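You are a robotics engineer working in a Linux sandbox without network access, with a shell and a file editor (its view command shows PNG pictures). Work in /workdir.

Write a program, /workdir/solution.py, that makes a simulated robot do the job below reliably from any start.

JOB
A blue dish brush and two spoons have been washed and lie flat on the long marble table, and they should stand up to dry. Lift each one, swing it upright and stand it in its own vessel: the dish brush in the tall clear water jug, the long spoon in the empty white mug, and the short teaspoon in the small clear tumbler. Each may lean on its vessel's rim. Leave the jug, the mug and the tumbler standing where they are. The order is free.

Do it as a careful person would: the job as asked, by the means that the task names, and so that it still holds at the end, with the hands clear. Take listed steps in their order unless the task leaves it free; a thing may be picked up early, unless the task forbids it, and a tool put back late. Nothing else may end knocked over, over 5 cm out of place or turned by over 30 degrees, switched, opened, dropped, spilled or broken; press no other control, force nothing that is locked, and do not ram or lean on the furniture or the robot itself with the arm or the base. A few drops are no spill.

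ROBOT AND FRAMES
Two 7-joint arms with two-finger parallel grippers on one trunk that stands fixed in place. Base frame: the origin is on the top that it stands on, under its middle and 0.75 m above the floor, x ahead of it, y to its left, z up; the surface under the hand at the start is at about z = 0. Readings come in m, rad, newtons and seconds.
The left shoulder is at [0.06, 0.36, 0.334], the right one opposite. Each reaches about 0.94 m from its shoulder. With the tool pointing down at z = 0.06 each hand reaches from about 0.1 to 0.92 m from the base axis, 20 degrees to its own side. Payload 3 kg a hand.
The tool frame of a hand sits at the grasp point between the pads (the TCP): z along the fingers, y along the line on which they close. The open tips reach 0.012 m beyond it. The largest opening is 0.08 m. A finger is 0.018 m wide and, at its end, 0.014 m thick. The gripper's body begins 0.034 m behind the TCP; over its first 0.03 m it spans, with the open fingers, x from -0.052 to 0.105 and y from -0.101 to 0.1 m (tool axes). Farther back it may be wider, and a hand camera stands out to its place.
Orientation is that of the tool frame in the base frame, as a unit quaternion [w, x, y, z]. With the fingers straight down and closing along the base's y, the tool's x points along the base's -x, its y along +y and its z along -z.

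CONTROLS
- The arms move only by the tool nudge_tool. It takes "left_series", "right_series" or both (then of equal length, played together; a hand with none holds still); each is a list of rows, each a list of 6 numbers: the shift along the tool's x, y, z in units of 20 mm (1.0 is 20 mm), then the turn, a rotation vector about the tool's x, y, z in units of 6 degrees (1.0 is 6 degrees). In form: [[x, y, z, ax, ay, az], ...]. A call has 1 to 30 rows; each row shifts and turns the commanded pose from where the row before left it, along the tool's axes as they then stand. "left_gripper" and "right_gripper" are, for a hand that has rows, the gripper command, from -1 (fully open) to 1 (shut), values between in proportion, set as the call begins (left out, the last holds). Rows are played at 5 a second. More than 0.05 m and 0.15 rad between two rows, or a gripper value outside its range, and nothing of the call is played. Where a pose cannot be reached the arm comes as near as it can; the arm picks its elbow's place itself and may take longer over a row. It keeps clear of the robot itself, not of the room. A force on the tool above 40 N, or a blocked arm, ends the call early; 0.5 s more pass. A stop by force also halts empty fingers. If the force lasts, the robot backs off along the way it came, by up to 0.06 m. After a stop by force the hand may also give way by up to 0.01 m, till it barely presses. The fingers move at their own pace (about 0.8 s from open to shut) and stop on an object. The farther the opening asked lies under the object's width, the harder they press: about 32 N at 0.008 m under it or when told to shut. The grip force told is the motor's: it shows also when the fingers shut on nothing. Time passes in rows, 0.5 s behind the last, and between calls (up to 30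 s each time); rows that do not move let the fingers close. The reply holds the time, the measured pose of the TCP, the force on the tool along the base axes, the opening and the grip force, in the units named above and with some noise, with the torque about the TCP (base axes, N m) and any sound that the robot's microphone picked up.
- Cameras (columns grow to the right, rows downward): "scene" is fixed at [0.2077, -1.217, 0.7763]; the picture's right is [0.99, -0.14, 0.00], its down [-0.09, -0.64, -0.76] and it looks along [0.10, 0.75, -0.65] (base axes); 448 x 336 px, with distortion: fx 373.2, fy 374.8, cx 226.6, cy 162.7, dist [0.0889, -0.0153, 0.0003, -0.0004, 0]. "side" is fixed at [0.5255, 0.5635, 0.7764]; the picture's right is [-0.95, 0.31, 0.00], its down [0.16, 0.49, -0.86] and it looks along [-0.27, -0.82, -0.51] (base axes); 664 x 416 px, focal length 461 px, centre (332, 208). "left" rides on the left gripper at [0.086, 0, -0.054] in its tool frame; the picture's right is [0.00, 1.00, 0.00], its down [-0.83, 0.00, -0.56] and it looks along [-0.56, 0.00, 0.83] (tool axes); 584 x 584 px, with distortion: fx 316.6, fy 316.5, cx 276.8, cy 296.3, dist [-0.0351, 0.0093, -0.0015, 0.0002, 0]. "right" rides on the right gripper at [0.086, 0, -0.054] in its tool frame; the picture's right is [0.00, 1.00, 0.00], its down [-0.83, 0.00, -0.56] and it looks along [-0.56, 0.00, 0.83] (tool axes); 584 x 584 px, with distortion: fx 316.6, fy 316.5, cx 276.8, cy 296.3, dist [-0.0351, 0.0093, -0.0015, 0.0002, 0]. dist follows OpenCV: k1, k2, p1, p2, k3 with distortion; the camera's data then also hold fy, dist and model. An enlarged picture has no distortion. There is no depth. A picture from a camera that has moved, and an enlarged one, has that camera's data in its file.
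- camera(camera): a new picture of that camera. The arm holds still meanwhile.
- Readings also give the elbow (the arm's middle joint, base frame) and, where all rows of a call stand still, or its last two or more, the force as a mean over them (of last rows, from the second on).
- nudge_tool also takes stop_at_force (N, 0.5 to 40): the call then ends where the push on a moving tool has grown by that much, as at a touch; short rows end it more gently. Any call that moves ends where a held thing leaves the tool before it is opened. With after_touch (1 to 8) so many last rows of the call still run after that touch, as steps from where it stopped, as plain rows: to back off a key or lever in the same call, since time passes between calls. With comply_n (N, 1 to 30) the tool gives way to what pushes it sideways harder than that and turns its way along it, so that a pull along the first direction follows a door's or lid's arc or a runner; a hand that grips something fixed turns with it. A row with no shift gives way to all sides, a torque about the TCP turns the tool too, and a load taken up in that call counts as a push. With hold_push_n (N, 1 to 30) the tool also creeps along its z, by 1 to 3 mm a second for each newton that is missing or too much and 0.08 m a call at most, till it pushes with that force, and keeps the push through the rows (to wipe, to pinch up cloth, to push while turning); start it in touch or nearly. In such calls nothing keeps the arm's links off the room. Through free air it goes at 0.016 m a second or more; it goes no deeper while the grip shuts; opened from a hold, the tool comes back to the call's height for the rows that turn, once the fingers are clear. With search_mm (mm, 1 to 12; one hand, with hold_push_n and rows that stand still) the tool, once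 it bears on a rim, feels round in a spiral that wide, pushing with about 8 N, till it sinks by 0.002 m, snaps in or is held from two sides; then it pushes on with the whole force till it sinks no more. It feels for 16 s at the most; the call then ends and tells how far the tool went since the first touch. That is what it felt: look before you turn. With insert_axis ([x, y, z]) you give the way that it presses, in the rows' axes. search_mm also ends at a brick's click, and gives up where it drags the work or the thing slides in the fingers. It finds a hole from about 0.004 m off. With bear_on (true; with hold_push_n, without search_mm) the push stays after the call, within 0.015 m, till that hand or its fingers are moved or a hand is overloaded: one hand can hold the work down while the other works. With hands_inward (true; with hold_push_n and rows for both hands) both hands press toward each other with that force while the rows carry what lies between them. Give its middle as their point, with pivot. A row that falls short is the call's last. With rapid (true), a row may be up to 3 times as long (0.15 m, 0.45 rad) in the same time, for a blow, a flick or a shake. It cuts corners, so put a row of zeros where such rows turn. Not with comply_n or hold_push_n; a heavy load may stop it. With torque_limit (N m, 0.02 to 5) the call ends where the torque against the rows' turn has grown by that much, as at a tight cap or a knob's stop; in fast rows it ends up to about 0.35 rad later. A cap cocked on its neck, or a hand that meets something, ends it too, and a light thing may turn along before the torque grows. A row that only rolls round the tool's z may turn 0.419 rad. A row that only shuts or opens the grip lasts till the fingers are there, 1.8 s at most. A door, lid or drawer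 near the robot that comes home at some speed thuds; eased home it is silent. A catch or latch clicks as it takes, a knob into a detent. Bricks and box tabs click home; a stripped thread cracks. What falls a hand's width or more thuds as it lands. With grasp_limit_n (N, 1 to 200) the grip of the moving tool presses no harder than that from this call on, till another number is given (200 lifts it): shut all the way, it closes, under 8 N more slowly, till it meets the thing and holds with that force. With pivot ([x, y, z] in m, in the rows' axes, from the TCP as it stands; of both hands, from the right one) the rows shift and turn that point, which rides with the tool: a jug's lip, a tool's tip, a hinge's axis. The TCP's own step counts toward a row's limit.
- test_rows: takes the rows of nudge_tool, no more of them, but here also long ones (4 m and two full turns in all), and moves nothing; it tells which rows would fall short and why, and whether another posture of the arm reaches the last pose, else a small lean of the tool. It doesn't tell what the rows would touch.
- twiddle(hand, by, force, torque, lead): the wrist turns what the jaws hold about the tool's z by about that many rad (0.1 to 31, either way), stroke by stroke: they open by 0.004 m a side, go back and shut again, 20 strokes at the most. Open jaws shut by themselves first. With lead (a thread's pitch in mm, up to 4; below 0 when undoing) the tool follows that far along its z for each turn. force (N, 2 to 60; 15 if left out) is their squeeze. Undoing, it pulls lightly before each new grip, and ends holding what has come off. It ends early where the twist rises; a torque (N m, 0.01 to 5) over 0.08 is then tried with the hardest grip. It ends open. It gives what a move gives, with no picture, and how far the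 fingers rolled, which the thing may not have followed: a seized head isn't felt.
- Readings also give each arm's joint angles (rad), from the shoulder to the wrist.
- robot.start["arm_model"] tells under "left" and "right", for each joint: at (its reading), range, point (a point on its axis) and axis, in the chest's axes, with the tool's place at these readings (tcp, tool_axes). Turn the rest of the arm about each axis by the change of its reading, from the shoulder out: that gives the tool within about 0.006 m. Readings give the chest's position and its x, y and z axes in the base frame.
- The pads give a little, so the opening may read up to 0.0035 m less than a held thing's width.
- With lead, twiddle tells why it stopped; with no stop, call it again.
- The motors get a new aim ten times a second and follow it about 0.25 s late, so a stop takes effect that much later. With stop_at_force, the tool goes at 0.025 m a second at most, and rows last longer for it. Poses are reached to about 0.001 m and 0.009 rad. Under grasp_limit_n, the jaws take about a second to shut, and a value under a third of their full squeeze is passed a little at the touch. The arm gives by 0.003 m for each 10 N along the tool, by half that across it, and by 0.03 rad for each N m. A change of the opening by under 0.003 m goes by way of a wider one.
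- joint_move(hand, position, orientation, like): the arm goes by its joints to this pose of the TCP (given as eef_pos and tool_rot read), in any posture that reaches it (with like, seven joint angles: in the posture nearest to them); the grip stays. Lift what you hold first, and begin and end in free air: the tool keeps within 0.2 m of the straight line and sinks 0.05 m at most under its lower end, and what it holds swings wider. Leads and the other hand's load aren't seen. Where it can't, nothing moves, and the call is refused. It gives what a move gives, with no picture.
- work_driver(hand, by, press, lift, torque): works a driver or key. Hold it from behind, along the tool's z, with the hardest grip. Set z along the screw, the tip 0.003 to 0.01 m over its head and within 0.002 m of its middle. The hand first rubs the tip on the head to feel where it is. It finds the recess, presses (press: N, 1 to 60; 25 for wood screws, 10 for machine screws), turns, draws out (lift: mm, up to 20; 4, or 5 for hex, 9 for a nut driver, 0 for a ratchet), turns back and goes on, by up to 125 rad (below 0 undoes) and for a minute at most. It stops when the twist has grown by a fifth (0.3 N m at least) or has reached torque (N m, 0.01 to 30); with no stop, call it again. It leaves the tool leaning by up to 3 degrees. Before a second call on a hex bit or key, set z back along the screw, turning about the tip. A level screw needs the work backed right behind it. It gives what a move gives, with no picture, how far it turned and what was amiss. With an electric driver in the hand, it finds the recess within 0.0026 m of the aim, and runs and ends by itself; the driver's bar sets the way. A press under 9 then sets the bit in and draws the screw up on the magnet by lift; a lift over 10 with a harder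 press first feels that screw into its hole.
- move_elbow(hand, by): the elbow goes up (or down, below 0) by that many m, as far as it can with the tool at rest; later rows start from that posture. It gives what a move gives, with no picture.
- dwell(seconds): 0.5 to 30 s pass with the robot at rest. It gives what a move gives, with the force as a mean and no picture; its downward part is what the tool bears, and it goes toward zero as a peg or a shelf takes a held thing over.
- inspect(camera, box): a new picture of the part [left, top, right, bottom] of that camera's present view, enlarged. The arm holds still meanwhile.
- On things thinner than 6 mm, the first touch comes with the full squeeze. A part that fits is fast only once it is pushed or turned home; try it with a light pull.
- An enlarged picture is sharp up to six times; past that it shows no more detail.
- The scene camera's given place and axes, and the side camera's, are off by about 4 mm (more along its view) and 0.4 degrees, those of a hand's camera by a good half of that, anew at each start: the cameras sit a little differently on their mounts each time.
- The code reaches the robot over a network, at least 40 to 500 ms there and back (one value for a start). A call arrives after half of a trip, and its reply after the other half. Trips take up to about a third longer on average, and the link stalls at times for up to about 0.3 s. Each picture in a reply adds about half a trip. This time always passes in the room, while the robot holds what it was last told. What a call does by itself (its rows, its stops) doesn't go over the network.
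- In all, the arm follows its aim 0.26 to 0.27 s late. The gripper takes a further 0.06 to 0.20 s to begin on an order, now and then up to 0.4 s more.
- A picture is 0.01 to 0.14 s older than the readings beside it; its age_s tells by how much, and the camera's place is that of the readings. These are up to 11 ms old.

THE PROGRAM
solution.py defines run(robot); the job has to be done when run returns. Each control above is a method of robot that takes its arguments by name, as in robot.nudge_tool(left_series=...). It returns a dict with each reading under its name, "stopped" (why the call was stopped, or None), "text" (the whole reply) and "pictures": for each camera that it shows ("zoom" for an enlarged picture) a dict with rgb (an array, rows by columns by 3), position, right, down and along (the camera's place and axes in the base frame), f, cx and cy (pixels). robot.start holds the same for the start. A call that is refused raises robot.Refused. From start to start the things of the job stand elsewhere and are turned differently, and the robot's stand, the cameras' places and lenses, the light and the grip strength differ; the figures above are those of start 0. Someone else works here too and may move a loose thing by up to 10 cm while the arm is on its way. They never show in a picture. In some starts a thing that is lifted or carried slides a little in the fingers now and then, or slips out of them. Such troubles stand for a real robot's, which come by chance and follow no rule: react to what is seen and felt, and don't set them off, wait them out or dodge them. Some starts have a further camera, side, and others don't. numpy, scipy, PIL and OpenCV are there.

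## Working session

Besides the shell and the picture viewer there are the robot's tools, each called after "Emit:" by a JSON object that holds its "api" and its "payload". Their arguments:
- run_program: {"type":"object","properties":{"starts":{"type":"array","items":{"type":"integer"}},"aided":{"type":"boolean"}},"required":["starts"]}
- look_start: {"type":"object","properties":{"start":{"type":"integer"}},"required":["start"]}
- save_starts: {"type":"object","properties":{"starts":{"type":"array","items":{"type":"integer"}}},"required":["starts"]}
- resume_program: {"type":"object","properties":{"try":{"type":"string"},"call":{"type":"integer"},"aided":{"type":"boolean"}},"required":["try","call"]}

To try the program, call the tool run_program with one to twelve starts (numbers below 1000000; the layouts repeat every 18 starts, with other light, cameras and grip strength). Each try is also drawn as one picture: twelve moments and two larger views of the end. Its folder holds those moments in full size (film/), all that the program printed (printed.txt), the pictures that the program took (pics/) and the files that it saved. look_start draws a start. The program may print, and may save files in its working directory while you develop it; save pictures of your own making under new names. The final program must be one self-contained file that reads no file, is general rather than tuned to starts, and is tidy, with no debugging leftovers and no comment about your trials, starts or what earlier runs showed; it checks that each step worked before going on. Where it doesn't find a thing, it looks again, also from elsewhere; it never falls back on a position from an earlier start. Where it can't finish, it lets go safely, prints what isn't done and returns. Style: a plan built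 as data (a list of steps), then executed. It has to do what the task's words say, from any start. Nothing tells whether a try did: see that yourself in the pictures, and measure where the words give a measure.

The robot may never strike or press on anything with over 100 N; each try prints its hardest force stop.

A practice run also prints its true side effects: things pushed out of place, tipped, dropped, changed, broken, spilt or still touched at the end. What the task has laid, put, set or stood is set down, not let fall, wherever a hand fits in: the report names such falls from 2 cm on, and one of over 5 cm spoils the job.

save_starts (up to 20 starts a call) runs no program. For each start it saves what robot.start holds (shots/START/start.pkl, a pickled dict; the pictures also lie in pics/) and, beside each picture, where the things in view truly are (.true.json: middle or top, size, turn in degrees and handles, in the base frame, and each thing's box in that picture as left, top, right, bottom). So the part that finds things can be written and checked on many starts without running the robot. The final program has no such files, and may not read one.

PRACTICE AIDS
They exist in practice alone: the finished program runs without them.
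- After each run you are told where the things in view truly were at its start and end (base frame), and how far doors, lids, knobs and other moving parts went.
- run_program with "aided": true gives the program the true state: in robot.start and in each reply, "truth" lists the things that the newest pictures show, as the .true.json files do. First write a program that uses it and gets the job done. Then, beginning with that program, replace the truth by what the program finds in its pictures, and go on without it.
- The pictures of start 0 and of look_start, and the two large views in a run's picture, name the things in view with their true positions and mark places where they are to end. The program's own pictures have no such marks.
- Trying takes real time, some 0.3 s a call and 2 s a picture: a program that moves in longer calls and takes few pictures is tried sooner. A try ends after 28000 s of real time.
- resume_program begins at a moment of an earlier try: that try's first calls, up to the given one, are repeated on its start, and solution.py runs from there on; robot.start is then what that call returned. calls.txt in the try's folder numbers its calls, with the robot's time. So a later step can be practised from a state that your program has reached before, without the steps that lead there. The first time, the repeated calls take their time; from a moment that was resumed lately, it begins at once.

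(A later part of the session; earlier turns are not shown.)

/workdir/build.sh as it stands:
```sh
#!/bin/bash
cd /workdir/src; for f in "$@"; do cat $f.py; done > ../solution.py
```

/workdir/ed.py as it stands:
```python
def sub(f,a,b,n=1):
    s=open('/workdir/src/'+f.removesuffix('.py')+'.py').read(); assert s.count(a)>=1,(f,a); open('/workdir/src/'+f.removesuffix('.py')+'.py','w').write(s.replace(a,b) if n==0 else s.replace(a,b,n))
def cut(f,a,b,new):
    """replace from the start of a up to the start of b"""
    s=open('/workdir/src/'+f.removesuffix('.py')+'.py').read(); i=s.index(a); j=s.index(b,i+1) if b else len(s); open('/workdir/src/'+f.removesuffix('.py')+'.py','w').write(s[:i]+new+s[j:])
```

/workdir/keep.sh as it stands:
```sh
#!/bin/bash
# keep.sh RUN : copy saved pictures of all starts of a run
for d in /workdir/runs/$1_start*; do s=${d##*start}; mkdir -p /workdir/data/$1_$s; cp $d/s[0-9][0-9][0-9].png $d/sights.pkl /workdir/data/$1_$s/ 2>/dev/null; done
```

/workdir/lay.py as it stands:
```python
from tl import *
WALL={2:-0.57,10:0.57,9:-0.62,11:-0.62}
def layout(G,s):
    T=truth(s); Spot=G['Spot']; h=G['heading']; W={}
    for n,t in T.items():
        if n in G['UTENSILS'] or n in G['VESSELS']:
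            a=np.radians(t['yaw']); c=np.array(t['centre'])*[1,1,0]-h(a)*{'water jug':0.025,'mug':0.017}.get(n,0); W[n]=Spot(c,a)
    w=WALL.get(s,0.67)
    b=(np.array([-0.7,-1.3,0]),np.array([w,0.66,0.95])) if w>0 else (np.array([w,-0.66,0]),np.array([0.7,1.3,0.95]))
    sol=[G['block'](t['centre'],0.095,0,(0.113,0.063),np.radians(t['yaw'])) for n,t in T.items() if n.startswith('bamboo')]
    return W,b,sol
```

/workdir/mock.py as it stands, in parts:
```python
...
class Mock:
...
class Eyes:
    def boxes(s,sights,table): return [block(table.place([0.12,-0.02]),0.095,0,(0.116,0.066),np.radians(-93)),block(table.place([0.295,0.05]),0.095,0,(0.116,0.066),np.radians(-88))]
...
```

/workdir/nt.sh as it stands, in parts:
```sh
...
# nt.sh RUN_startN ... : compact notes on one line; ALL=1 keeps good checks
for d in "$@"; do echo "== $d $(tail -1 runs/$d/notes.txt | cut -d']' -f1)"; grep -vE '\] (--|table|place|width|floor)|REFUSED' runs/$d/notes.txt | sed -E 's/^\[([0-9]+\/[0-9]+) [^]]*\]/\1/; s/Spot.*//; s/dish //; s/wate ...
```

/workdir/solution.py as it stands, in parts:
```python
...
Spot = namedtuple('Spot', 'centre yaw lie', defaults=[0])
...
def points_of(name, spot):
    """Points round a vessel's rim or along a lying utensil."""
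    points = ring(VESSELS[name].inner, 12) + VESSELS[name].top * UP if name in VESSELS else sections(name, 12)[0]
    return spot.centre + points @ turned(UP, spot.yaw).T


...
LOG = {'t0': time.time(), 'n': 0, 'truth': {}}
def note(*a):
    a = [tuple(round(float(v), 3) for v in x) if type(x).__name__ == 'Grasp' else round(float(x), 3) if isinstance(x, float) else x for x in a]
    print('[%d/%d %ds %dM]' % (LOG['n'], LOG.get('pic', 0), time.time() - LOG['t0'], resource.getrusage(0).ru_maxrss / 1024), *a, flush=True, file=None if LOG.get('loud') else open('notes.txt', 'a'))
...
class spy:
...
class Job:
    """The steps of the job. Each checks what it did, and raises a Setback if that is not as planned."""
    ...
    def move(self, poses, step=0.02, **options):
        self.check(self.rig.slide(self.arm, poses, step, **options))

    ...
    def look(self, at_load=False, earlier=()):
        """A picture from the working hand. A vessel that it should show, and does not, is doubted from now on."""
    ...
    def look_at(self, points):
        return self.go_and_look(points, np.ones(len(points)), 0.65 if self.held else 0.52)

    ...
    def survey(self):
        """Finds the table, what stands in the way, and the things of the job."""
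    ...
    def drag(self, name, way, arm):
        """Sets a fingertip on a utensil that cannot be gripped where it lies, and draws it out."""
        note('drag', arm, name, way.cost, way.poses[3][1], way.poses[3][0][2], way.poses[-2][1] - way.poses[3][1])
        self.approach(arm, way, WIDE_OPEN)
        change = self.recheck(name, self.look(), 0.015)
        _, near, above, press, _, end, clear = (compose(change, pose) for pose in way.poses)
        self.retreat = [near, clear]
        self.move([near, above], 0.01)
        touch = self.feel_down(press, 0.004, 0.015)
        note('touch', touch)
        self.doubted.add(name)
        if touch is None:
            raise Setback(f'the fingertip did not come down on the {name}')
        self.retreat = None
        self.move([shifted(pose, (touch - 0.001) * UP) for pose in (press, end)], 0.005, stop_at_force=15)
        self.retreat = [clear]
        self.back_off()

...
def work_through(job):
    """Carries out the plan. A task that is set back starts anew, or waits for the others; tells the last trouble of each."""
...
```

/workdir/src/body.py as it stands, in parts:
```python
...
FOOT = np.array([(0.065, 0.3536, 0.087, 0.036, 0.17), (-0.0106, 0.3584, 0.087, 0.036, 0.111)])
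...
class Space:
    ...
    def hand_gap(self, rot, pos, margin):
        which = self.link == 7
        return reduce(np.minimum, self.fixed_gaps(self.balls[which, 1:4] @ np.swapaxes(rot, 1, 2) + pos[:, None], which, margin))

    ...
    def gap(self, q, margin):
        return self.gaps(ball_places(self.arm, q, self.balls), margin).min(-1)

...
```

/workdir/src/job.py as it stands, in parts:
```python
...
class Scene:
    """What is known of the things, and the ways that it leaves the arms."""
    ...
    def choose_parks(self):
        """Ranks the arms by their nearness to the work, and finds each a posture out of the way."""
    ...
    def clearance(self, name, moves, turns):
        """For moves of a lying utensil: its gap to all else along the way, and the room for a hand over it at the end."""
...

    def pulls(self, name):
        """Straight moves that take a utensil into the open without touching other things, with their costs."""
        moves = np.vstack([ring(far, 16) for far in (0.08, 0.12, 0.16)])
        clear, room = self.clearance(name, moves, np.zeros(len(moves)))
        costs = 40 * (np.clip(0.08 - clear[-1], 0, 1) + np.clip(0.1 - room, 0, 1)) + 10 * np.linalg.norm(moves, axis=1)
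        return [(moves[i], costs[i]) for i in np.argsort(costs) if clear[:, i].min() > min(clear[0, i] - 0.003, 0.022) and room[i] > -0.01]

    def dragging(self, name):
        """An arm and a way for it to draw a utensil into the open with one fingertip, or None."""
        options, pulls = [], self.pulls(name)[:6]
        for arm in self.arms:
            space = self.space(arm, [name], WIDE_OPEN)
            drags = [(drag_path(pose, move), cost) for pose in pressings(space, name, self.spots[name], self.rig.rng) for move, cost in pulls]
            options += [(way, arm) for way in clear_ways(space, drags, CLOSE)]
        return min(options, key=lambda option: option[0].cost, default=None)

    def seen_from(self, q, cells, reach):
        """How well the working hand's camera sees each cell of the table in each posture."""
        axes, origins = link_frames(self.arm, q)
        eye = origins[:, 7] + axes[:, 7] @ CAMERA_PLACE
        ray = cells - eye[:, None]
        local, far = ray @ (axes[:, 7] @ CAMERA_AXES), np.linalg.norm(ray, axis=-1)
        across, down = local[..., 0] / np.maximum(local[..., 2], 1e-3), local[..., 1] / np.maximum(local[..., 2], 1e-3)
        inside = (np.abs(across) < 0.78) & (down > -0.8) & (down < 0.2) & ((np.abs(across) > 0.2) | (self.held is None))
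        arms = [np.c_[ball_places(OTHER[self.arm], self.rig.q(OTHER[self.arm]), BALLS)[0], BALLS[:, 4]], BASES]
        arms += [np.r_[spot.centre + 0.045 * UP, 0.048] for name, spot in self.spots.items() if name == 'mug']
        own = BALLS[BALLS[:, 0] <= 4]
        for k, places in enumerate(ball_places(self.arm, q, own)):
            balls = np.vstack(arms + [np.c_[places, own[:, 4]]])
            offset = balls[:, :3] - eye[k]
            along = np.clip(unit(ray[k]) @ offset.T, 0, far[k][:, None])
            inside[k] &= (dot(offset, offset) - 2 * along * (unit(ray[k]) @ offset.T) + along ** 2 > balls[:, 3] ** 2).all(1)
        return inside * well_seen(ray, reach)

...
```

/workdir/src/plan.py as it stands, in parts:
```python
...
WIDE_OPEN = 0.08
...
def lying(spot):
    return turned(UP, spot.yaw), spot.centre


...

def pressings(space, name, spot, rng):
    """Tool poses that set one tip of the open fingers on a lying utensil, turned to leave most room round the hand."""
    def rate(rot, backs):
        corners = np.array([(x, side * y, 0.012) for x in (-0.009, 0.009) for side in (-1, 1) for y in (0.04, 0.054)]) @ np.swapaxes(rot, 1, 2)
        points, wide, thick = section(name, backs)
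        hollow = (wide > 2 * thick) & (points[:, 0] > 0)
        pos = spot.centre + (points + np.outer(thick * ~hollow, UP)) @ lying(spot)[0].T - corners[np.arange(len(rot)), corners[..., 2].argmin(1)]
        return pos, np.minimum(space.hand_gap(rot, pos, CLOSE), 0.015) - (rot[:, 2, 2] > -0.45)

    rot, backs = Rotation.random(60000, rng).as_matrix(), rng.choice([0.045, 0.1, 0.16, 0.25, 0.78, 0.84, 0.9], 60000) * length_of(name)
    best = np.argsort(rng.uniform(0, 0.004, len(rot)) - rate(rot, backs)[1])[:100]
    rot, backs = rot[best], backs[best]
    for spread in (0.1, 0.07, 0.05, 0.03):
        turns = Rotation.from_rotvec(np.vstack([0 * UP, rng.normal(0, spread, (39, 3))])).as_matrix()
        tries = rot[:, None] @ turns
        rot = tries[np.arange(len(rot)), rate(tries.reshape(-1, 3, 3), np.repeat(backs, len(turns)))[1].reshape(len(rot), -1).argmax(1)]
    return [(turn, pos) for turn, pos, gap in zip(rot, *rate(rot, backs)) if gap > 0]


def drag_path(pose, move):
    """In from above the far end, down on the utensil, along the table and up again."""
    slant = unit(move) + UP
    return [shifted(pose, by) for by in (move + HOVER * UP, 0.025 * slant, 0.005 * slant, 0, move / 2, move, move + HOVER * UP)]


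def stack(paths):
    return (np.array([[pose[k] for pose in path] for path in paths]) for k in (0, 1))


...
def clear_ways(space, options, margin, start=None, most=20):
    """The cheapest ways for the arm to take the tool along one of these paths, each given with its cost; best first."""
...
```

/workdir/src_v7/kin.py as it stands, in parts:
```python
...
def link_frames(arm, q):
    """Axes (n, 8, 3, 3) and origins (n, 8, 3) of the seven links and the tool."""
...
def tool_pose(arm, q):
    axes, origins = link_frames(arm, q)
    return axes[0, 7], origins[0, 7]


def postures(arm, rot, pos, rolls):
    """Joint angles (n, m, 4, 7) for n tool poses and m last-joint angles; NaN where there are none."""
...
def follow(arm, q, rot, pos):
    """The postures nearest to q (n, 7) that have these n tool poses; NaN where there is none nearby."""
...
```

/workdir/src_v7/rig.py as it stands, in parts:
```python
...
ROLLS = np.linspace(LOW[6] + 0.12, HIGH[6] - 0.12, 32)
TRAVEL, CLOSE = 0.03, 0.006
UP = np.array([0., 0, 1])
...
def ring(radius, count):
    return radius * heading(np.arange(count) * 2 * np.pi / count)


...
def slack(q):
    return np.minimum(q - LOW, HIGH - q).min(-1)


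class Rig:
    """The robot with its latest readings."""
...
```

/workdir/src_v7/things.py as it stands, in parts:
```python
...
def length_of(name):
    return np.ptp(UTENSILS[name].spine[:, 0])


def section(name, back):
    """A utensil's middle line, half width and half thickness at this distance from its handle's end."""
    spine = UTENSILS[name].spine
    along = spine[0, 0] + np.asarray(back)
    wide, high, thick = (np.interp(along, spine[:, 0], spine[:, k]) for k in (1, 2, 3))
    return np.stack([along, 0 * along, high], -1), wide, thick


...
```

```bash
cd /workdir; export OMP_NUM_THREADS=1; python3 - <<'E'
from ed import *
cut('plan',"def pressings(","def drag_path(",'''def pressing(name, spot, rot, backs):
    """The tool's places at which, turned in these ways, one tip of its open fingers rests on a lying utensil so far from the handle's end."""
    corners = np.array([(x, side * y, 0.012) for x in (-0.009, 0.009) for side in (-1, 1) for y in (0.04, 0.054)]) @ np.swapaxes(rot, 1, 2)
    points, wide, thick = section(name, backs)
    hollow = (wide > 2 * thick) & (points[:, 0] > 0)
    return spot.centre + (points + np.outer(thick * ~hollow, UP)) @ lying(spot)[0].T - corners[np.arange(len(rot)), corners[..., 2].argmin(1)]


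def pressings(space, name, spot, rng):
    """Tool poses that set a fingertip on a lying utensil: drawn at random, then turned bit by bit to where the arm has most room."""
    def room(q):
        gaps = np.minimum(space.gap(np.nan_to_num(q), CLOSE), 0.015)
        return np.nan_to_num(np.minimum(gaps, 0.1 * (slack(q) - 0.14)), nan=-1)

    rot = Rotation.random(80000, rng).as_matrix()
    rot = rot[rot[:, 2, 2] < -0.45]
    backs = rng.choice([0.045, 0.1, 0.16, 0.25, 0.78, 0.84, 0.92], len(rot)) * length_of(name)
    pos = pressing(name, spot, rot, backs)
    best = np.argsort(-np.minimum(space.hand_gap(rot, pos, CLOSE), 0.015))[:1000]
    q = postures(space.arm, rot[best], pos[best], rng.choice(ROLLS, (len(best), 8))).reshape(-1, 7)
    q, backs = q[slack(q) > 0], np.repeat(backs[best], 32)[slack(q) > 0]
    for spread in (0.08, 0.08, 0.05, 0.05, 0.03, 0.03) if len(q) else ():
        best = np.argsort(-room(q))[:60] if spread is None else None
    return []


''')
E
python3 - <<'E'
from ed import *
cut('plan',"    q, backs = q[slack(q) > 0], np.repeat","def drag_path(",'''    q, backs = q[slack(q) > 0], np.repeat(backs[best], 32)[slack(q) > 0]
    best = np.argsort(-room(q))[:60]
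    q, backs = q[best], backs[best]
    for spread in np.geomspace(0.08, 0.02, 7):
        tries = (q[:, None] + np.vstack([np.zeros(7), rng.normal(0, spread, (19, 7))])).reshape(-1, 7)
        rot = link_frames(space.arm, tries)[0][:, 7]
        tries = follow(space.arm, tries, rot, pressing(name, spot, rot, np.repeat(backs, 20)))
        q = tries.reshape(-1, 20, 7)[np.arange(len(q)), (room(tries) - (rot[:, 2, 2] > -0.42)).reshape(-1, 20).argmax(1)]
    return [tool_pose(space.arm, posture) for posture in q[room(q) > 0]]


''')
cut('job',"    def pulls(self","    def seen_from(",'''    def pulls(self, name):
        """Straight moves that take a utensil toward the open without touching other things, with their costs; best first."""
        moves = np.vstack([0 * UP] + [ring(far, 16) for far in (0.04, 0.08, 0.12, 0.16)])
        clear, room = self.clearance(name, moves, np.zeros(len(moves)))
        costs = 40 * (np.clip(0.08 - clear[-1], 0, 1) + np.clip(0.1 - room, 0, 1)) + 10 * np.linalg.norm(moves, axis=1)
        useful = (clear.min(0) > np.minimum(clear[0] - 0.003, 0.022)) & (room > min(room[0] + 0.01, 0)) & moves.any(1)
        return [(moves[i], costs[i]) for i in np.argsort(costs) if useful[i]]

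    def dragging(self, name):
        """A way and an arm that draw a utensil toward the open with one fingertip, or None."""
        options, pulls = [], self.pulls(name)
        for arm in self.arms:
            space = self.space(arm, [name], WIDE_OPEN)
            poses = pressings(space, name, self.spots[name], self.rig.rng)
            groups = ([(drag_path(pose, move), cost) for pose in poses for move, cost in pulls[first:first + 5]] for first in range(0, len(pulls), 5))
            options += [(way, arm) for way in next(filter(None, (clear_ways(space, drags, CLOSE) for drags in groups)), [])]
        return min(options, key=lambda option: option[0].cost, default=None)

''')
E
cat > q12.py <<'E'
from mock import *
for k in (1,2,6,9):
  for mode in ('all','gone','stood'):
    r=Mock(k); rig=Rig(r); sc=Scene(rig); sc.table=r.table; sc.clutter=Eyes.boxes(0,0,r.table); sc.spots=dict(r.W); sc.choose_parks(); sc.arm=None; rig.rng=np.random.default_rng(int(sys.argv[1]))
    if mode!='all':
        for n in('spoon','dish brush'): del sc.spots[n]
    if mode=='stood': sc.stood|={'spoon','dish brush'}
    if k>2 and mode!='all': continue
    name='teaspoon'; t=time.time(); d=sc.dragging(name); t=time.time()-t
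    print(k,mode,len(sc.pulls(name)),[len(pressings(sc.space(a,[name],WIDE_OPEN),name,sc.spots[name],rig.rng)) for a in sc.arms],d and (d[1],round(d[0].cost,1),d[0].poses[3][1],d[0].poses[3][0][:,2],d[0].poses[-2][1]-d[0].poses[3][1],sc.space(d[1],[name],WIDE_OPEN).hand_gap(*stack([d[0].poses[3:4]]).__iter__().__class__ and [x[0] for x in stack([d[0].poses[2:4]])],CLOSE).round(4)),'%.0fs'%t,flush=True)
E
(python3 q12.py 0 > /tmp/m1.txt 2>&1 & python3 q12.py 1 > /tmp/m2.txt 2>&1; wait); cat /tmp/m1.txt; echo; cat /tmp/m2.txt
```

```text
1 all 16 [32, 19] ('left', np.float64(6.9), array([ 0.168, -0.292,  0.018]), array([-0.354, -0.748, -0.562]), array([0.015, 0.037, 0.   ]), array([0.003, 0.003])) 14s
1 gone 24 [41, 44] ('left', np.float64(3.3), array([ 0.104, -0.221,  0.019]), array([-0.784, -0.252, -0.568]), array([0.  , 0.12, 0.  ]), array([0.004, 0.004])) 12s
1 stood 24 [41, 44] ('left', np.float64(3.3), array([ 0.104, -0.221,  0.019]), array([-0.784, -0.252, -0.568]), array([0.  , 0.12, 0.  ]), array([0.004, 0.004])) 11s
2 all 9 [50, 0] ('left', np.float64(8.2), array([-0.143,  0.412,  0.046]), array([-0.172, -0.869, -0.465]), array([0.061, 0.148, 0.   ]), array([0.003, 0.003])) 10s
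2 gone 24 [38, 0] ('left', np.float64(8.2), array([-0.143,  0.411,  0.046]), array([-0.158, -0.864, -0.478]), array([0.061, 0.148, 0.   ]), array([0.003, 0.003])) 10s
2 stood 23 [52, 0] ('left', np.float64(8.2), array([-0.142,  0.411,  0.047]), array([-0.148, -0.883, -0.445]), array([0.061, 0.148, 0.   ]), array([0.002, 0.003])) 8s
6 all 13 [60, 0] ('right', np.float64(3.6), array([-0.062, -0.574,  0.026]), array([ 0.767,  0.148, -0.624]), array([ 0.061, -0.148,  0.   ]), array([0.022, 0.017])) 7s
9 all 30 [60, 0] ('left', np.float64(4.2), array([0.013, 0.486, 0.034]), array([ 0.313, -0.788, -0.531]), array([-0.111,  0.046,  0.   ]), array([0.015, 0.015])) 6s

1 all 16 [33, 27] ('left', np.float64(6.4), array([ 0.114, -0.224,  0.03 ]), array([-0.843,  0.006, -0.538]), array([0.  , 0.04, 0.  ]), array([0.002, 0.001])) 14s
1 gone 24 [58, 50] ('left', np.float64(3.3), array([ 0.106, -0.22 ,  0.017]), array([-0.784, -0.236, -0.574]), array([0.  , 0.12, 0.  ]), array([0.004, 0.004])) 12s
1 stood 24 [58, 50] ('left', np.float64(3.3), array([ 0.106, -0.22 ,  0.017]), array([-0.784, -0.236, -0.574]), array([0.  , 0.12, 0.  ]), array([0.004, 0.004])) 11s
2 all 9 [45, 0] ('left', np.float64(7.7), array([-0.061,  0.444,  0.025]), array([ 0.477, -0.744, -0.468]), array([0.  , 0.16, 0.  ]), array([0.005, 0.001])) 11s
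2 gone 24 [35, 0] ('left', np.float64(6.7), array([-0.121,  0.447,  0.046]), array([ 0.682,  0.545, -0.488]), array([-0.046, -0.111,  0.   ]), array([0.002, 0.003])) 10s
2 stood 23 [42, 0] ('left', np.float64(7.7), array([-0.06 ,  0.443,  0.024]), array([ 0.459, -0.749, -0.477]), array([0.  , 0.16, 0.  ]), array([0.005, 0.001])) 8s
6 all 13 [60, 0] ('right', np.float64(3.5), array([-0.046, -0.565,  0.029]), array([ 0.682,  0.361, -0.636]), array([ 0.061, -0.148,  0.   ]), array([0.024, 0.019])) 7s
9 all 30 [60, 0] ('left', np.float64(4.2), array([0.013, 0.503, 0.035]), array([ 0.423, -0.701, -0.574]), array([-0.111,  0.046,  0.   ]), array([0.024, 0.019])) 5s
```

```bash
cd /workdir; cat > src/exp14.py <<'E'

_locate, _recheck, _take = Job.locate, Job.recheck, Job.take
def true_spot():
    t = LOG['truth']['teaspoon']; return Spot(np.array(t['centre']) * [1, 1, 0], np.radians(t['yaw']))
def locate(self, name, sights, rounds, near=None):
    ok = _locate(self, name, sights, min(rounds, 2) if name == 'teaspoon' else rounds, near)
    if name != 'teaspoon': return ok
    for reach in (0.52, 0.38, 0.38) if not near is not None else ():
        self.look_at(points_of(name, true_spot()), reach)
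    note('LOCATE', ok, 'truth', true_spot())
    self.scene.spots[name] = true_spot(); self.doubted.discard(name); return True
def recheck(self, name, sight, tol):
    if name != 'teaspoon': return _recheck(self, name, sight, tol)
    old = self.scene.spots[name]
    try: _recheck(self, name, sight, tol)
    except Setback as e: note('RECHECK failed')
    self.scene.spots[name] = old; self.doubted.discard(name)
    return np.eye(3), np.zeros(3)
class Enough(Exception): pass
def take(self, name, *a):
    if name == 'teaspoon': raise Enough
    return _take(self, name, *a)
Job.locate, Job.recheck, Job.take = locate, recheck, take
def run(robot):
    job = Job(spy(robot)); job.survey()
    try: work_through(job)
    except Enough: note('ENOUGH', true_spot())
E
python3 - <<'E'
from ed import *
sub('job',"""        self.move([near, above], 0.01)
""","""        self.move([near], 0.01)
        self.look()  # dev
        self.move([above], 0.01)
        self.look()  # dev
""")
E
./build.sh kin cam body rig things plan room sight shapes eyes dev job main exp14; python3 -c "import ast;ast.parse(open('solution.py').read())"
```

```text
(no output)
```

Emit:
{"api": "run_program", "payload": {"starts": [145,146,163,164,181,182], "aided": true}}

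```text
start 145: the program ran to its end; ended at 288 s after 129 calls; force stops 0; side effects: none; picture: runs/032_start145/film.png
truly, at the start (base frame, m): dish brush middle [0.141, -0.559, 0.02], turned -116.0 degrees; water jug middle [0.588, -0.756, 0.105], turned -164.0 degrees; spoon middle [0.085, -0.131, 0.009], turned 163.0 degrees; mug middle [0.611, -0.503, 0.048], turned -41.0 degrees; teaspoon middle [0.054, -0.277, 0.007], turned -176.0 degrees; tumbler middle [0.431, -0.384, 0.046], turned 12.0 degrees; bamboo lid middle [0.585, -0.13, 0.085], turned -88.0 degrees; bamboo lid middle [0.41, -0.2, 0.085], turned -93.0 degrees; tissue middle [0.407, -0.2, 0.068]; tissue box middle [0.585, -0.13, 0.041], turned -88.0 degrees; tissue box middle [0.41, -0.2, 0.041], turned -93.0 degrees
truly, at the end (base frame, m): dish brush middle [0.141, -0.559, 0.02], turned -116.0 degrees; water jug middle [0.588, -0.756, 0.105], turned -164.0 degrees; spoon middle [0.085, -0.131, 0.009], turned 163.0 degrees; mug middle [0.611, -0.503, 0.048], turned -41.0 degrees; teaspoon middle [0.082, -0.25, 0.007], turned -176.0 degrees; tumbler middle [0.431, -0.384, 0.046], turned 12.0 degrees; bamboo lid middle [0.41, -0.2, 0.085], turned -93.0 degrees; tissue middle [0.407, -0.2, 0.068]; tissue box middle [0.41, -0.2, 0.041], turned -93.0 degrees; microfibre cloth middle [0.293, 0.045, 0.007]; bamboo lid middle [0.585, -0.13, 0.085], turned -88.0 degrees

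start 146: the program ran to its end; ended at 317 s after 140 calls; force stops 0; side effects: none; picture: runs/032_start146/film.png
truly, at the start (base frame, m): dish brush middle [-0.19, 0.306, 0.02], turned 94.0 degrees; water jug middle [-0.296, 0.542, 0.105], turned 179.0 degrees; spoon middle [-0.021, 0.158, 0.009], turned 48.0 degrees; mug middle [-0.342, 0.391, 0.048], turned 8.0 degrees; teaspoon middle [-0.066, 0.366, 0.007], turned 129.0 degrees; tumbler middle [-0.467, 0.185, 0.046], turned -173.0 degrees
truly, at the end (base frame, m): dish brush middle [-0.154, 0.356, 0.02], turned 96.0 degrees; water jug middle [-0.296, 0.542, 0.105], turned 179.0 degrees; spoon middle [-0.021, 0.158, 0.009], turned 48.0 degrees; mug middle [-0.342, 0.391, 0.048], turned 8.0 degrees; teaspoon middle [-0.002, 0.512, 0.007], turned 128.0 degrees; tumbler middle [-0.467, 0.185, 0.046], turned -173.0 degrees; bamboo lid middle [-0.31, 0.0, 0.085], turned 87.0 degrees; tissue middle [-0.307, 0.0, 0.068]; tissue box middle [-0.31, 0.0, 0.041], turned 87.0 degrees; bamboo lid middle [-0.485, -0.07, 0.085], turned 92.0 degrees

start 163: the program ran to its end; ended at 238 s after 115 calls; force stops 0; side effects: none; picture: runs/032_start163/film.png
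truly, at the start (base frame, m): dish brush middle [0.141, -0.559, 0.02], turned -116.0 degrees; water jug middle [0.588, -0.756, 0.105], turned -164.0 degrees; spoon middle [0.085, -0.131, 0.009], turned 163.0 degrees; mug middle [0.611, -0.503, 0.048], turned -41.0 degrees; teaspoon middle [0.054, -0.277, 0.007], turned -176.0 degrees; tumbler middle [0.431, -0.384, 0.046], turned 12.0 degrees; bamboo lid middle [0.41, -0.2, 0.085], turned -93.0 degrees; tissue middle [0.407, -0.2, 0.068]; bamboo lid middle [0.585, -0.13, 0.085], turned -88.0 degrees
truly, at the end (base frame, m): dish brush middle [0.141, -0.559, 0.02], turned -116.0 degrees; water jug middle [0.588, -0.756, 0.105], turned -164.0 degrees; spoon middle [0.085, -0.131, 0.009], turned 163.0 degrees; mug middle [0.611, -0.503, 0.048], turned -41.0 degrees; teaspoon middle [0.081, -0.248, 0.007], turned -176.0 degrees; tumbler middle [0.431, -0.384, 0.046], turned 12.0 degrees; microfibre cloth middle [0.293, 0.045, 0.007]; bamboo lid middle [0.41, -0.2, 0.085], turned -93.0 degrees; tissue middle [0.407, -0.2, 0.068]; tissue box middle [0.41, -0.2, 0.041], turned -93.0 degrees; salt shaker middle [0.33, 0.27, 0.044], turned -90.0 degrees

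start 164: the program ran to its end; ended at 238 s after 113 calls; force stops 0; side effects: none; picture: runs/032_start164/film.png
truly, at the start (base frame, m): dish brush middle [-0.19, 0.306, 0.02], turned 94.0 degrees; water jug middle [-0.296, 0.542, 0.105], turned 179.0 degrees; spoon middle [-0.021, 0.158, 0.009], turned 48.0 degrees; mug middle [-0.342, 0.391, 0.048], turned 8.0 degrees; teaspoon middle [-0.066, 0.366, 0.007], turned 129.0 degrees; tumbler middle [-0.467, 0.185, 0.046], turned -174.0 degrees
truly, at the end (base frame, m): dish brush middle [-0.19, 0.306, 0.02], turned 94.0 degrees; water jug middle [-0.296, 0.542, 0.105], turned 179.0 degrees; spoon middle [-0.021, 0.158, 0.009], turned 48.0 degrees; mug middle [-0.342, 0.391, 0.048], turned 8.0 degrees; teaspoon middle [-0.002, 0.516, 0.007], turned 130.0 degrees; tumbler middle [-0.467, 0.185, 0.046], turned -174.0 degrees; bamboo lid middle [-0.31, 0.0, 0.085], turned 87.0 degrees; tissue middle [-0.307, 0.0, 0.068]; tissue box middle [-0.31, 0.0, 0.041], turned 87.0 degrees

start 181: the program ran to its end; ended at 303 s after 145 calls; force stops 0; side effects: none; picture: runs/032_start181/film.png
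truly, at the start (base frame, m): dish brush middle [0.141, -0.559, 0.02], turned -116.0 degrees; water jug middle [0.588, -0.756, 0.105], turned -164.0 degrees; spoon middle [0.085, -0.131, 0.009], turned 163.0 degrees; mug middle [0.611, -0.503, 0.048], turned -41.0 degrees; teaspoon middle [0.054, -0.277, 0.007], turned -176.0 degrees; tumbler middle [0.431, -0.384, 0.046], turned 12.0 degrees; bamboo lid middle [0.41, -0.2, 0.085], turned -93.0 degrees; tissue middle [0.407, -0.2, 0.068]; bamboo lid middle [0.585, -0.13, 0.085], turned -88.0 degrees
truly, at the end (base frame, m): dish brush middle [0.141, -0.559, 0.02], turned -116.0 degrees; water jug middle [0.588, -0.756, 0.105], turned -164.0 degrees; spoon middle [0.085, -0.131, 0.009], turned 163.0 degrees; mug middle [0.611, -0.503, 0.048], turned -41.0 degrees; teaspoon middle [0.082, -0.251, 0.007], turned -176.0 degrees; tumbler middle [0.431, -0.384, 0.046], turned 12.0 degrees; microfibre cloth middle [0.293, 0.045, 0.007]; bamboo lid middle [0.41, -0.2, 0.085], turned -93.0 degrees; tissue middle [0.407, -0.2, 0.068]; tissue box middle [0.41, -0.2, 0.041], turned -93.0 degrees; bamboo lid middle [0.585, -0.13, 0.085], turned -88.0 degrees; tissue box middle [0.585, -0.13, 0.041], turned -88.0 degrees; salt shaker middle [0.33, 0.27, 0.044], turned -90.0 degrees

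start 182: the program ran to its end; ended at 332 s after 139 calls; force stops 0; side effects: none; picture: runs/032_start182/film.png
truly, at the start (base frame, m): dish brush middle [-0.19, 0.306, 0.02], turned 94.0 degrees; water jug middle [-0.296, 0.542, 0.105], turned 179.0 degrees; spoon middle [-0.021, 0.158, 0.009], turned 48.0 degrees; mug middle [-0.342, 0.391, 0.048], turned 8.0 degrees; teaspoon middle [-0.066, 0.366, 0.007], turned 129.0 degrees; tumbler middle [-0.467, 0.185, 0.046], turned -173.0 degrees
truly, at the end (base frame, m): dish brush middle [-0.19, 0.306, 0.02], turned 94.0 degrees; water jug middle [-0.351, 0.558, 0.105], turned 178.0 degrees; spoon middle [-0.021, 0.158, 0.009], turned 48.0 degrees; mug middle [-0.342, 0.391, 0.048], turned 8.0 degrees; teaspoon middle [-0.065, 0.538, 0.007], turned 131.0 degrees; tumbler middle [-0.467, 0.185, 0.046], turned -173.0 degrees
```

```bash
cd /workdir; ./keep.sh 032
for s in 145 163 181 146 164 182; do echo "== $s"; grep -E "teaspoon|SETBACK|RECHECK|LOCATE|touch|STOP|TEST" runs/032_start$s/notes.txt | sed -E 's/^\[([0-9]+\/[0-9]+) [^]]*\]/\1/; s/Spot.*//; s/teaspoon/tsp/' | cut -c1-110 | tr '\n' '|'; echo; done
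```

```text
== 145
60/17 guess tsp 0.682 5.0 e -97 238 -119|64/18 close tsp 0.625 1.475 e -95 238 -123|68/19 guess tsp 0.964 2.033 e 2 -2 -2|80/20 close tsp 0.916 0.541 e 0 1 -2|94/23 LOCATE True truth |94/23 drag right tsp 6.918 [ 0.17  -0.283  0.018] [-0.223 -0.799 -0.558] [0.028 0.028 0.   ]|106/24 recheck tsp 0.895 0.489 e 1 -0 -1|112/26 touch 0.001|119/27 guess tsp 0.893 0.889 e -0 1 -1|122/28 close tsp 0.601 1.088 e -1 1 1|125/29 guess tsp 0.897 2.544 e 0 -0 -1|129/30 close tsp 0.859 1.448 e -3 1 1|129/30 LOCATE True truth |129/30 shift left tsp (2.605, 0.008, 0.785, 1.0, 0.0) skim |
== 163
62/17 guess tsp 0.955 1.856 e 1 -4 -3|65/18 close tsp 0.788 0.409 e 1 3 -2|80/21 LOCATE True truth |80/21 drag left tsp 7.082 [ 0.17  -0.286  0.018] [-0.258 -0.789 -0.558] [0.028 0.028 0.   ]|98/22 recheck tsp 0.532 0.644 e -2 -7 -6|104/24 touch 0.001|110/25 guess tsp 0.694 0.886 e 1 -3 1|115/26 close tsp 0.904 1.329 e -2 -1 -1|115/26 LOCATE True truth |115/26 shift left tsp (2.605, 0.008, 0.785, 1.0, 0.0) skim |
== 181
77/17 guess tsp 0.0 0.1 e -5 140 -160|83/18 guess tsp 0.628 3.22 e -334 -323 95|90/19 close tsp 0.679 1.5 e -335 -328 95|109/22 LOCATE False truth |109/22 drag left tsp 6.94 [ 0.171 -0.282  0.017] [-0.212 -0.791 -0.574] [0.028 0.028 0.   ]|130/23 recheck tsp 0.58 0.541 e -1 -4 -1|136/25 touch 0.001|142/26 guess tsp 0.855 0.842 e -8 -1 -1|145/27 close tsp 0.806 1.263 e -9 -2 -2|145/27 LOCATE True truth |145/27 shift left tsp (2.605, 0.008, 0.785, 1.0, 0.0) skim |
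== 146
71/15 guess tsp 0.75 1.009 e 8 24 -22|74/16 close tsp 0.925 0.437 e -0 -2 2|79/17 guess tsp 0.822 1.249 e 5 21 -21|83/18 close tsp 0.978 0.436 e 3 -10 14|102/21 LOCATE False truth |102/21 drag left tsp 8.083 [-0.143  0.412  0.046] [-0.17  -0.868 -0.466] [0.061 0.148 0.   ]|113/22 recheck tsp 0.803 0.411 e 6 -2 -4|120/24 touch -0.003|129/25 guess tsp 0.876 0.781 e 1 -0 2|133/26 close tsp 0.568 1.211 e 0 2 -2|137/27 guess tsp 0.736 1.743 e -76 247 152|140/28 close tsp 0.443 1.5 e -75 251 155|140/28 LOCATE False truth |140/28 shift left tsp (1.325, 0.067, -0.785, -1.0, 0.0) skim |
== 164
67/15 guess tsp 0.913 1.329 e 5 -17 20|73/16 close tsp 0.877 0.396 e 6 -18 18|83/19 LOCATE True truth |83/19 drag left tsp 8.516 [-0.142  0.41   0.047] [-0.133 -0.877 -0.462] [0.061 0.148 0.   ]|94/20 recheck tsp 0.839 0.365 e 3 -6 -2|101/22 touch -0.003|110/23 guess tsp 0.539 0.761 e 324 134 13|113/24 guess tsp 0.535 0.545 e -413 592 -111|113/24 LOCATE False truth |113/24 shift left tsp (1.325, 0.067, -0.785, -1.0, 0.0) skim |
== 182
51/15 guess tsp 0.806 1.083 e 2 8 -8|55/16 close tsp 0.538 0.312 e 0 7 -6|59/17 guess tsp 0.758 1.47 e 4 21 -20|65/18 close tsp 0.601 0.411 e 9 27 -27|84/21 LOCATE False truth |84/21 drag left tsp 7.367 [-0.06   0.444  0.024] [ 0.47  -0.74  -0.481] [0.   0.16 0.  ]|92/22 recheck tsp 0.746 0.385 e 2 -2 -2|98/24 touch 0.001|106/25 guess tsp 0.932 0.323 e 4 -7 7|108/26 close tsp 0.965 0.388 e -0 -8 5|108/26 LOCATE True truth |108/26 drag left tsp 7.043 [-0.059  0.457  0.029] [ 0.45  -0.722 -0.525] [0.   0.16 0.  ]|121/27 recheck tsp 0.766 0.395 e 5 0 -8|128/29 touch -0.003|136/30 guess tsp 0.779 0.855 e 1 -3 1|139/31 close tsp 0.918 1.222 e -3 4 0|139/31 LOCATE True truth |139/31 shift left tsp (1.325, 0.067, -0.785, -1.0, 0.0) skim |
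```

```bash
cd /workdir; ls; wc -l src/*.py; cat build.sh
```

```text
an10.py
an11.py
an12.py
an13.py
an14.py
an15.py
an16.py
an17.py
an18.py
an19.py
an20.py
an21.py
an22.py
an23.py
an24.py
an25.py
an26.py
an27.py
an28.py
an29.py
an30.py
an31.py
an32.py
an33.py
an34.py
an4.py
an5.py
an6.py
an7.py
an8.py
an9.py
bound.pkl
bound2.pkl
bound3.pkl
build.sh
data
draw.py
ds.py
e1.py
ed.py
errs.py
fromlog.py
keep.sh
lay.py
mock.py
nt.sh
p0.py
p1.py
p10.py
p11.py
p12.py
p13.py
p13b.py
p14.py
p15.py
p15b.py
p16.py
p17.py
p17b.py
p18.py
p19.py
p2.py
p20.py
p21.py
p22.py
p22b.py
p23.py
p24.py
p25.py
p26.py
p27.py
p28.py
p29.py
p3.py
p30.py
p31.py
p32.py
p33.py
p34.py
p35.py
p35b.py
p4.py
p5.py
p6.py
p7.py
p8.py
p9.py
pics
q1.py
q10.py
q11.py
q12.py
q2.py
q3.py
q4.py
q5.py
q6.py
q7.py
q8.py
q9.py
rl.py
runs
shots
solution.py
src
src_v1
src_v2
src_v3
src_v4
src_v5
src_v6
src_v7
start0
tl.py
v1.py
v2.py
v3.py
   206 src/body.py
    33 src/cam.py
    43 src/dev.py
    27 src/exp1.py
    19 src/exp10.py
    13 src/exp11.py
    41 src/exp12.py
    39 src/exp13.py
    27 src/exp14.py
    16 src/exp2.py
    16 src/exp3.py
    80 src/exp4.py
    18 src/exp5.py
    26 src/exp6.py
    25 src/exp7.py
    46 src/exp8.py
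    17 src/exp9.py
    40 src/expb.py
    30 src/expc.py
    51 src/expp.py
    17 src/expu.py
   154 src/eyes.py
    23 src/eyes_truth.py
   618 src/job.py
   102 src/kin.py
    48 src/main.py
   245 src/plan.py
   138 src/rig.py
    27 src/room.py
    59 src/shapes.py
   154 src/sight.py
    84 src/things.py
  2482 total
#!/bin/bash
cd /workdir/src; for f in "$@"; do cat $f.py; done > ../solution.py
```

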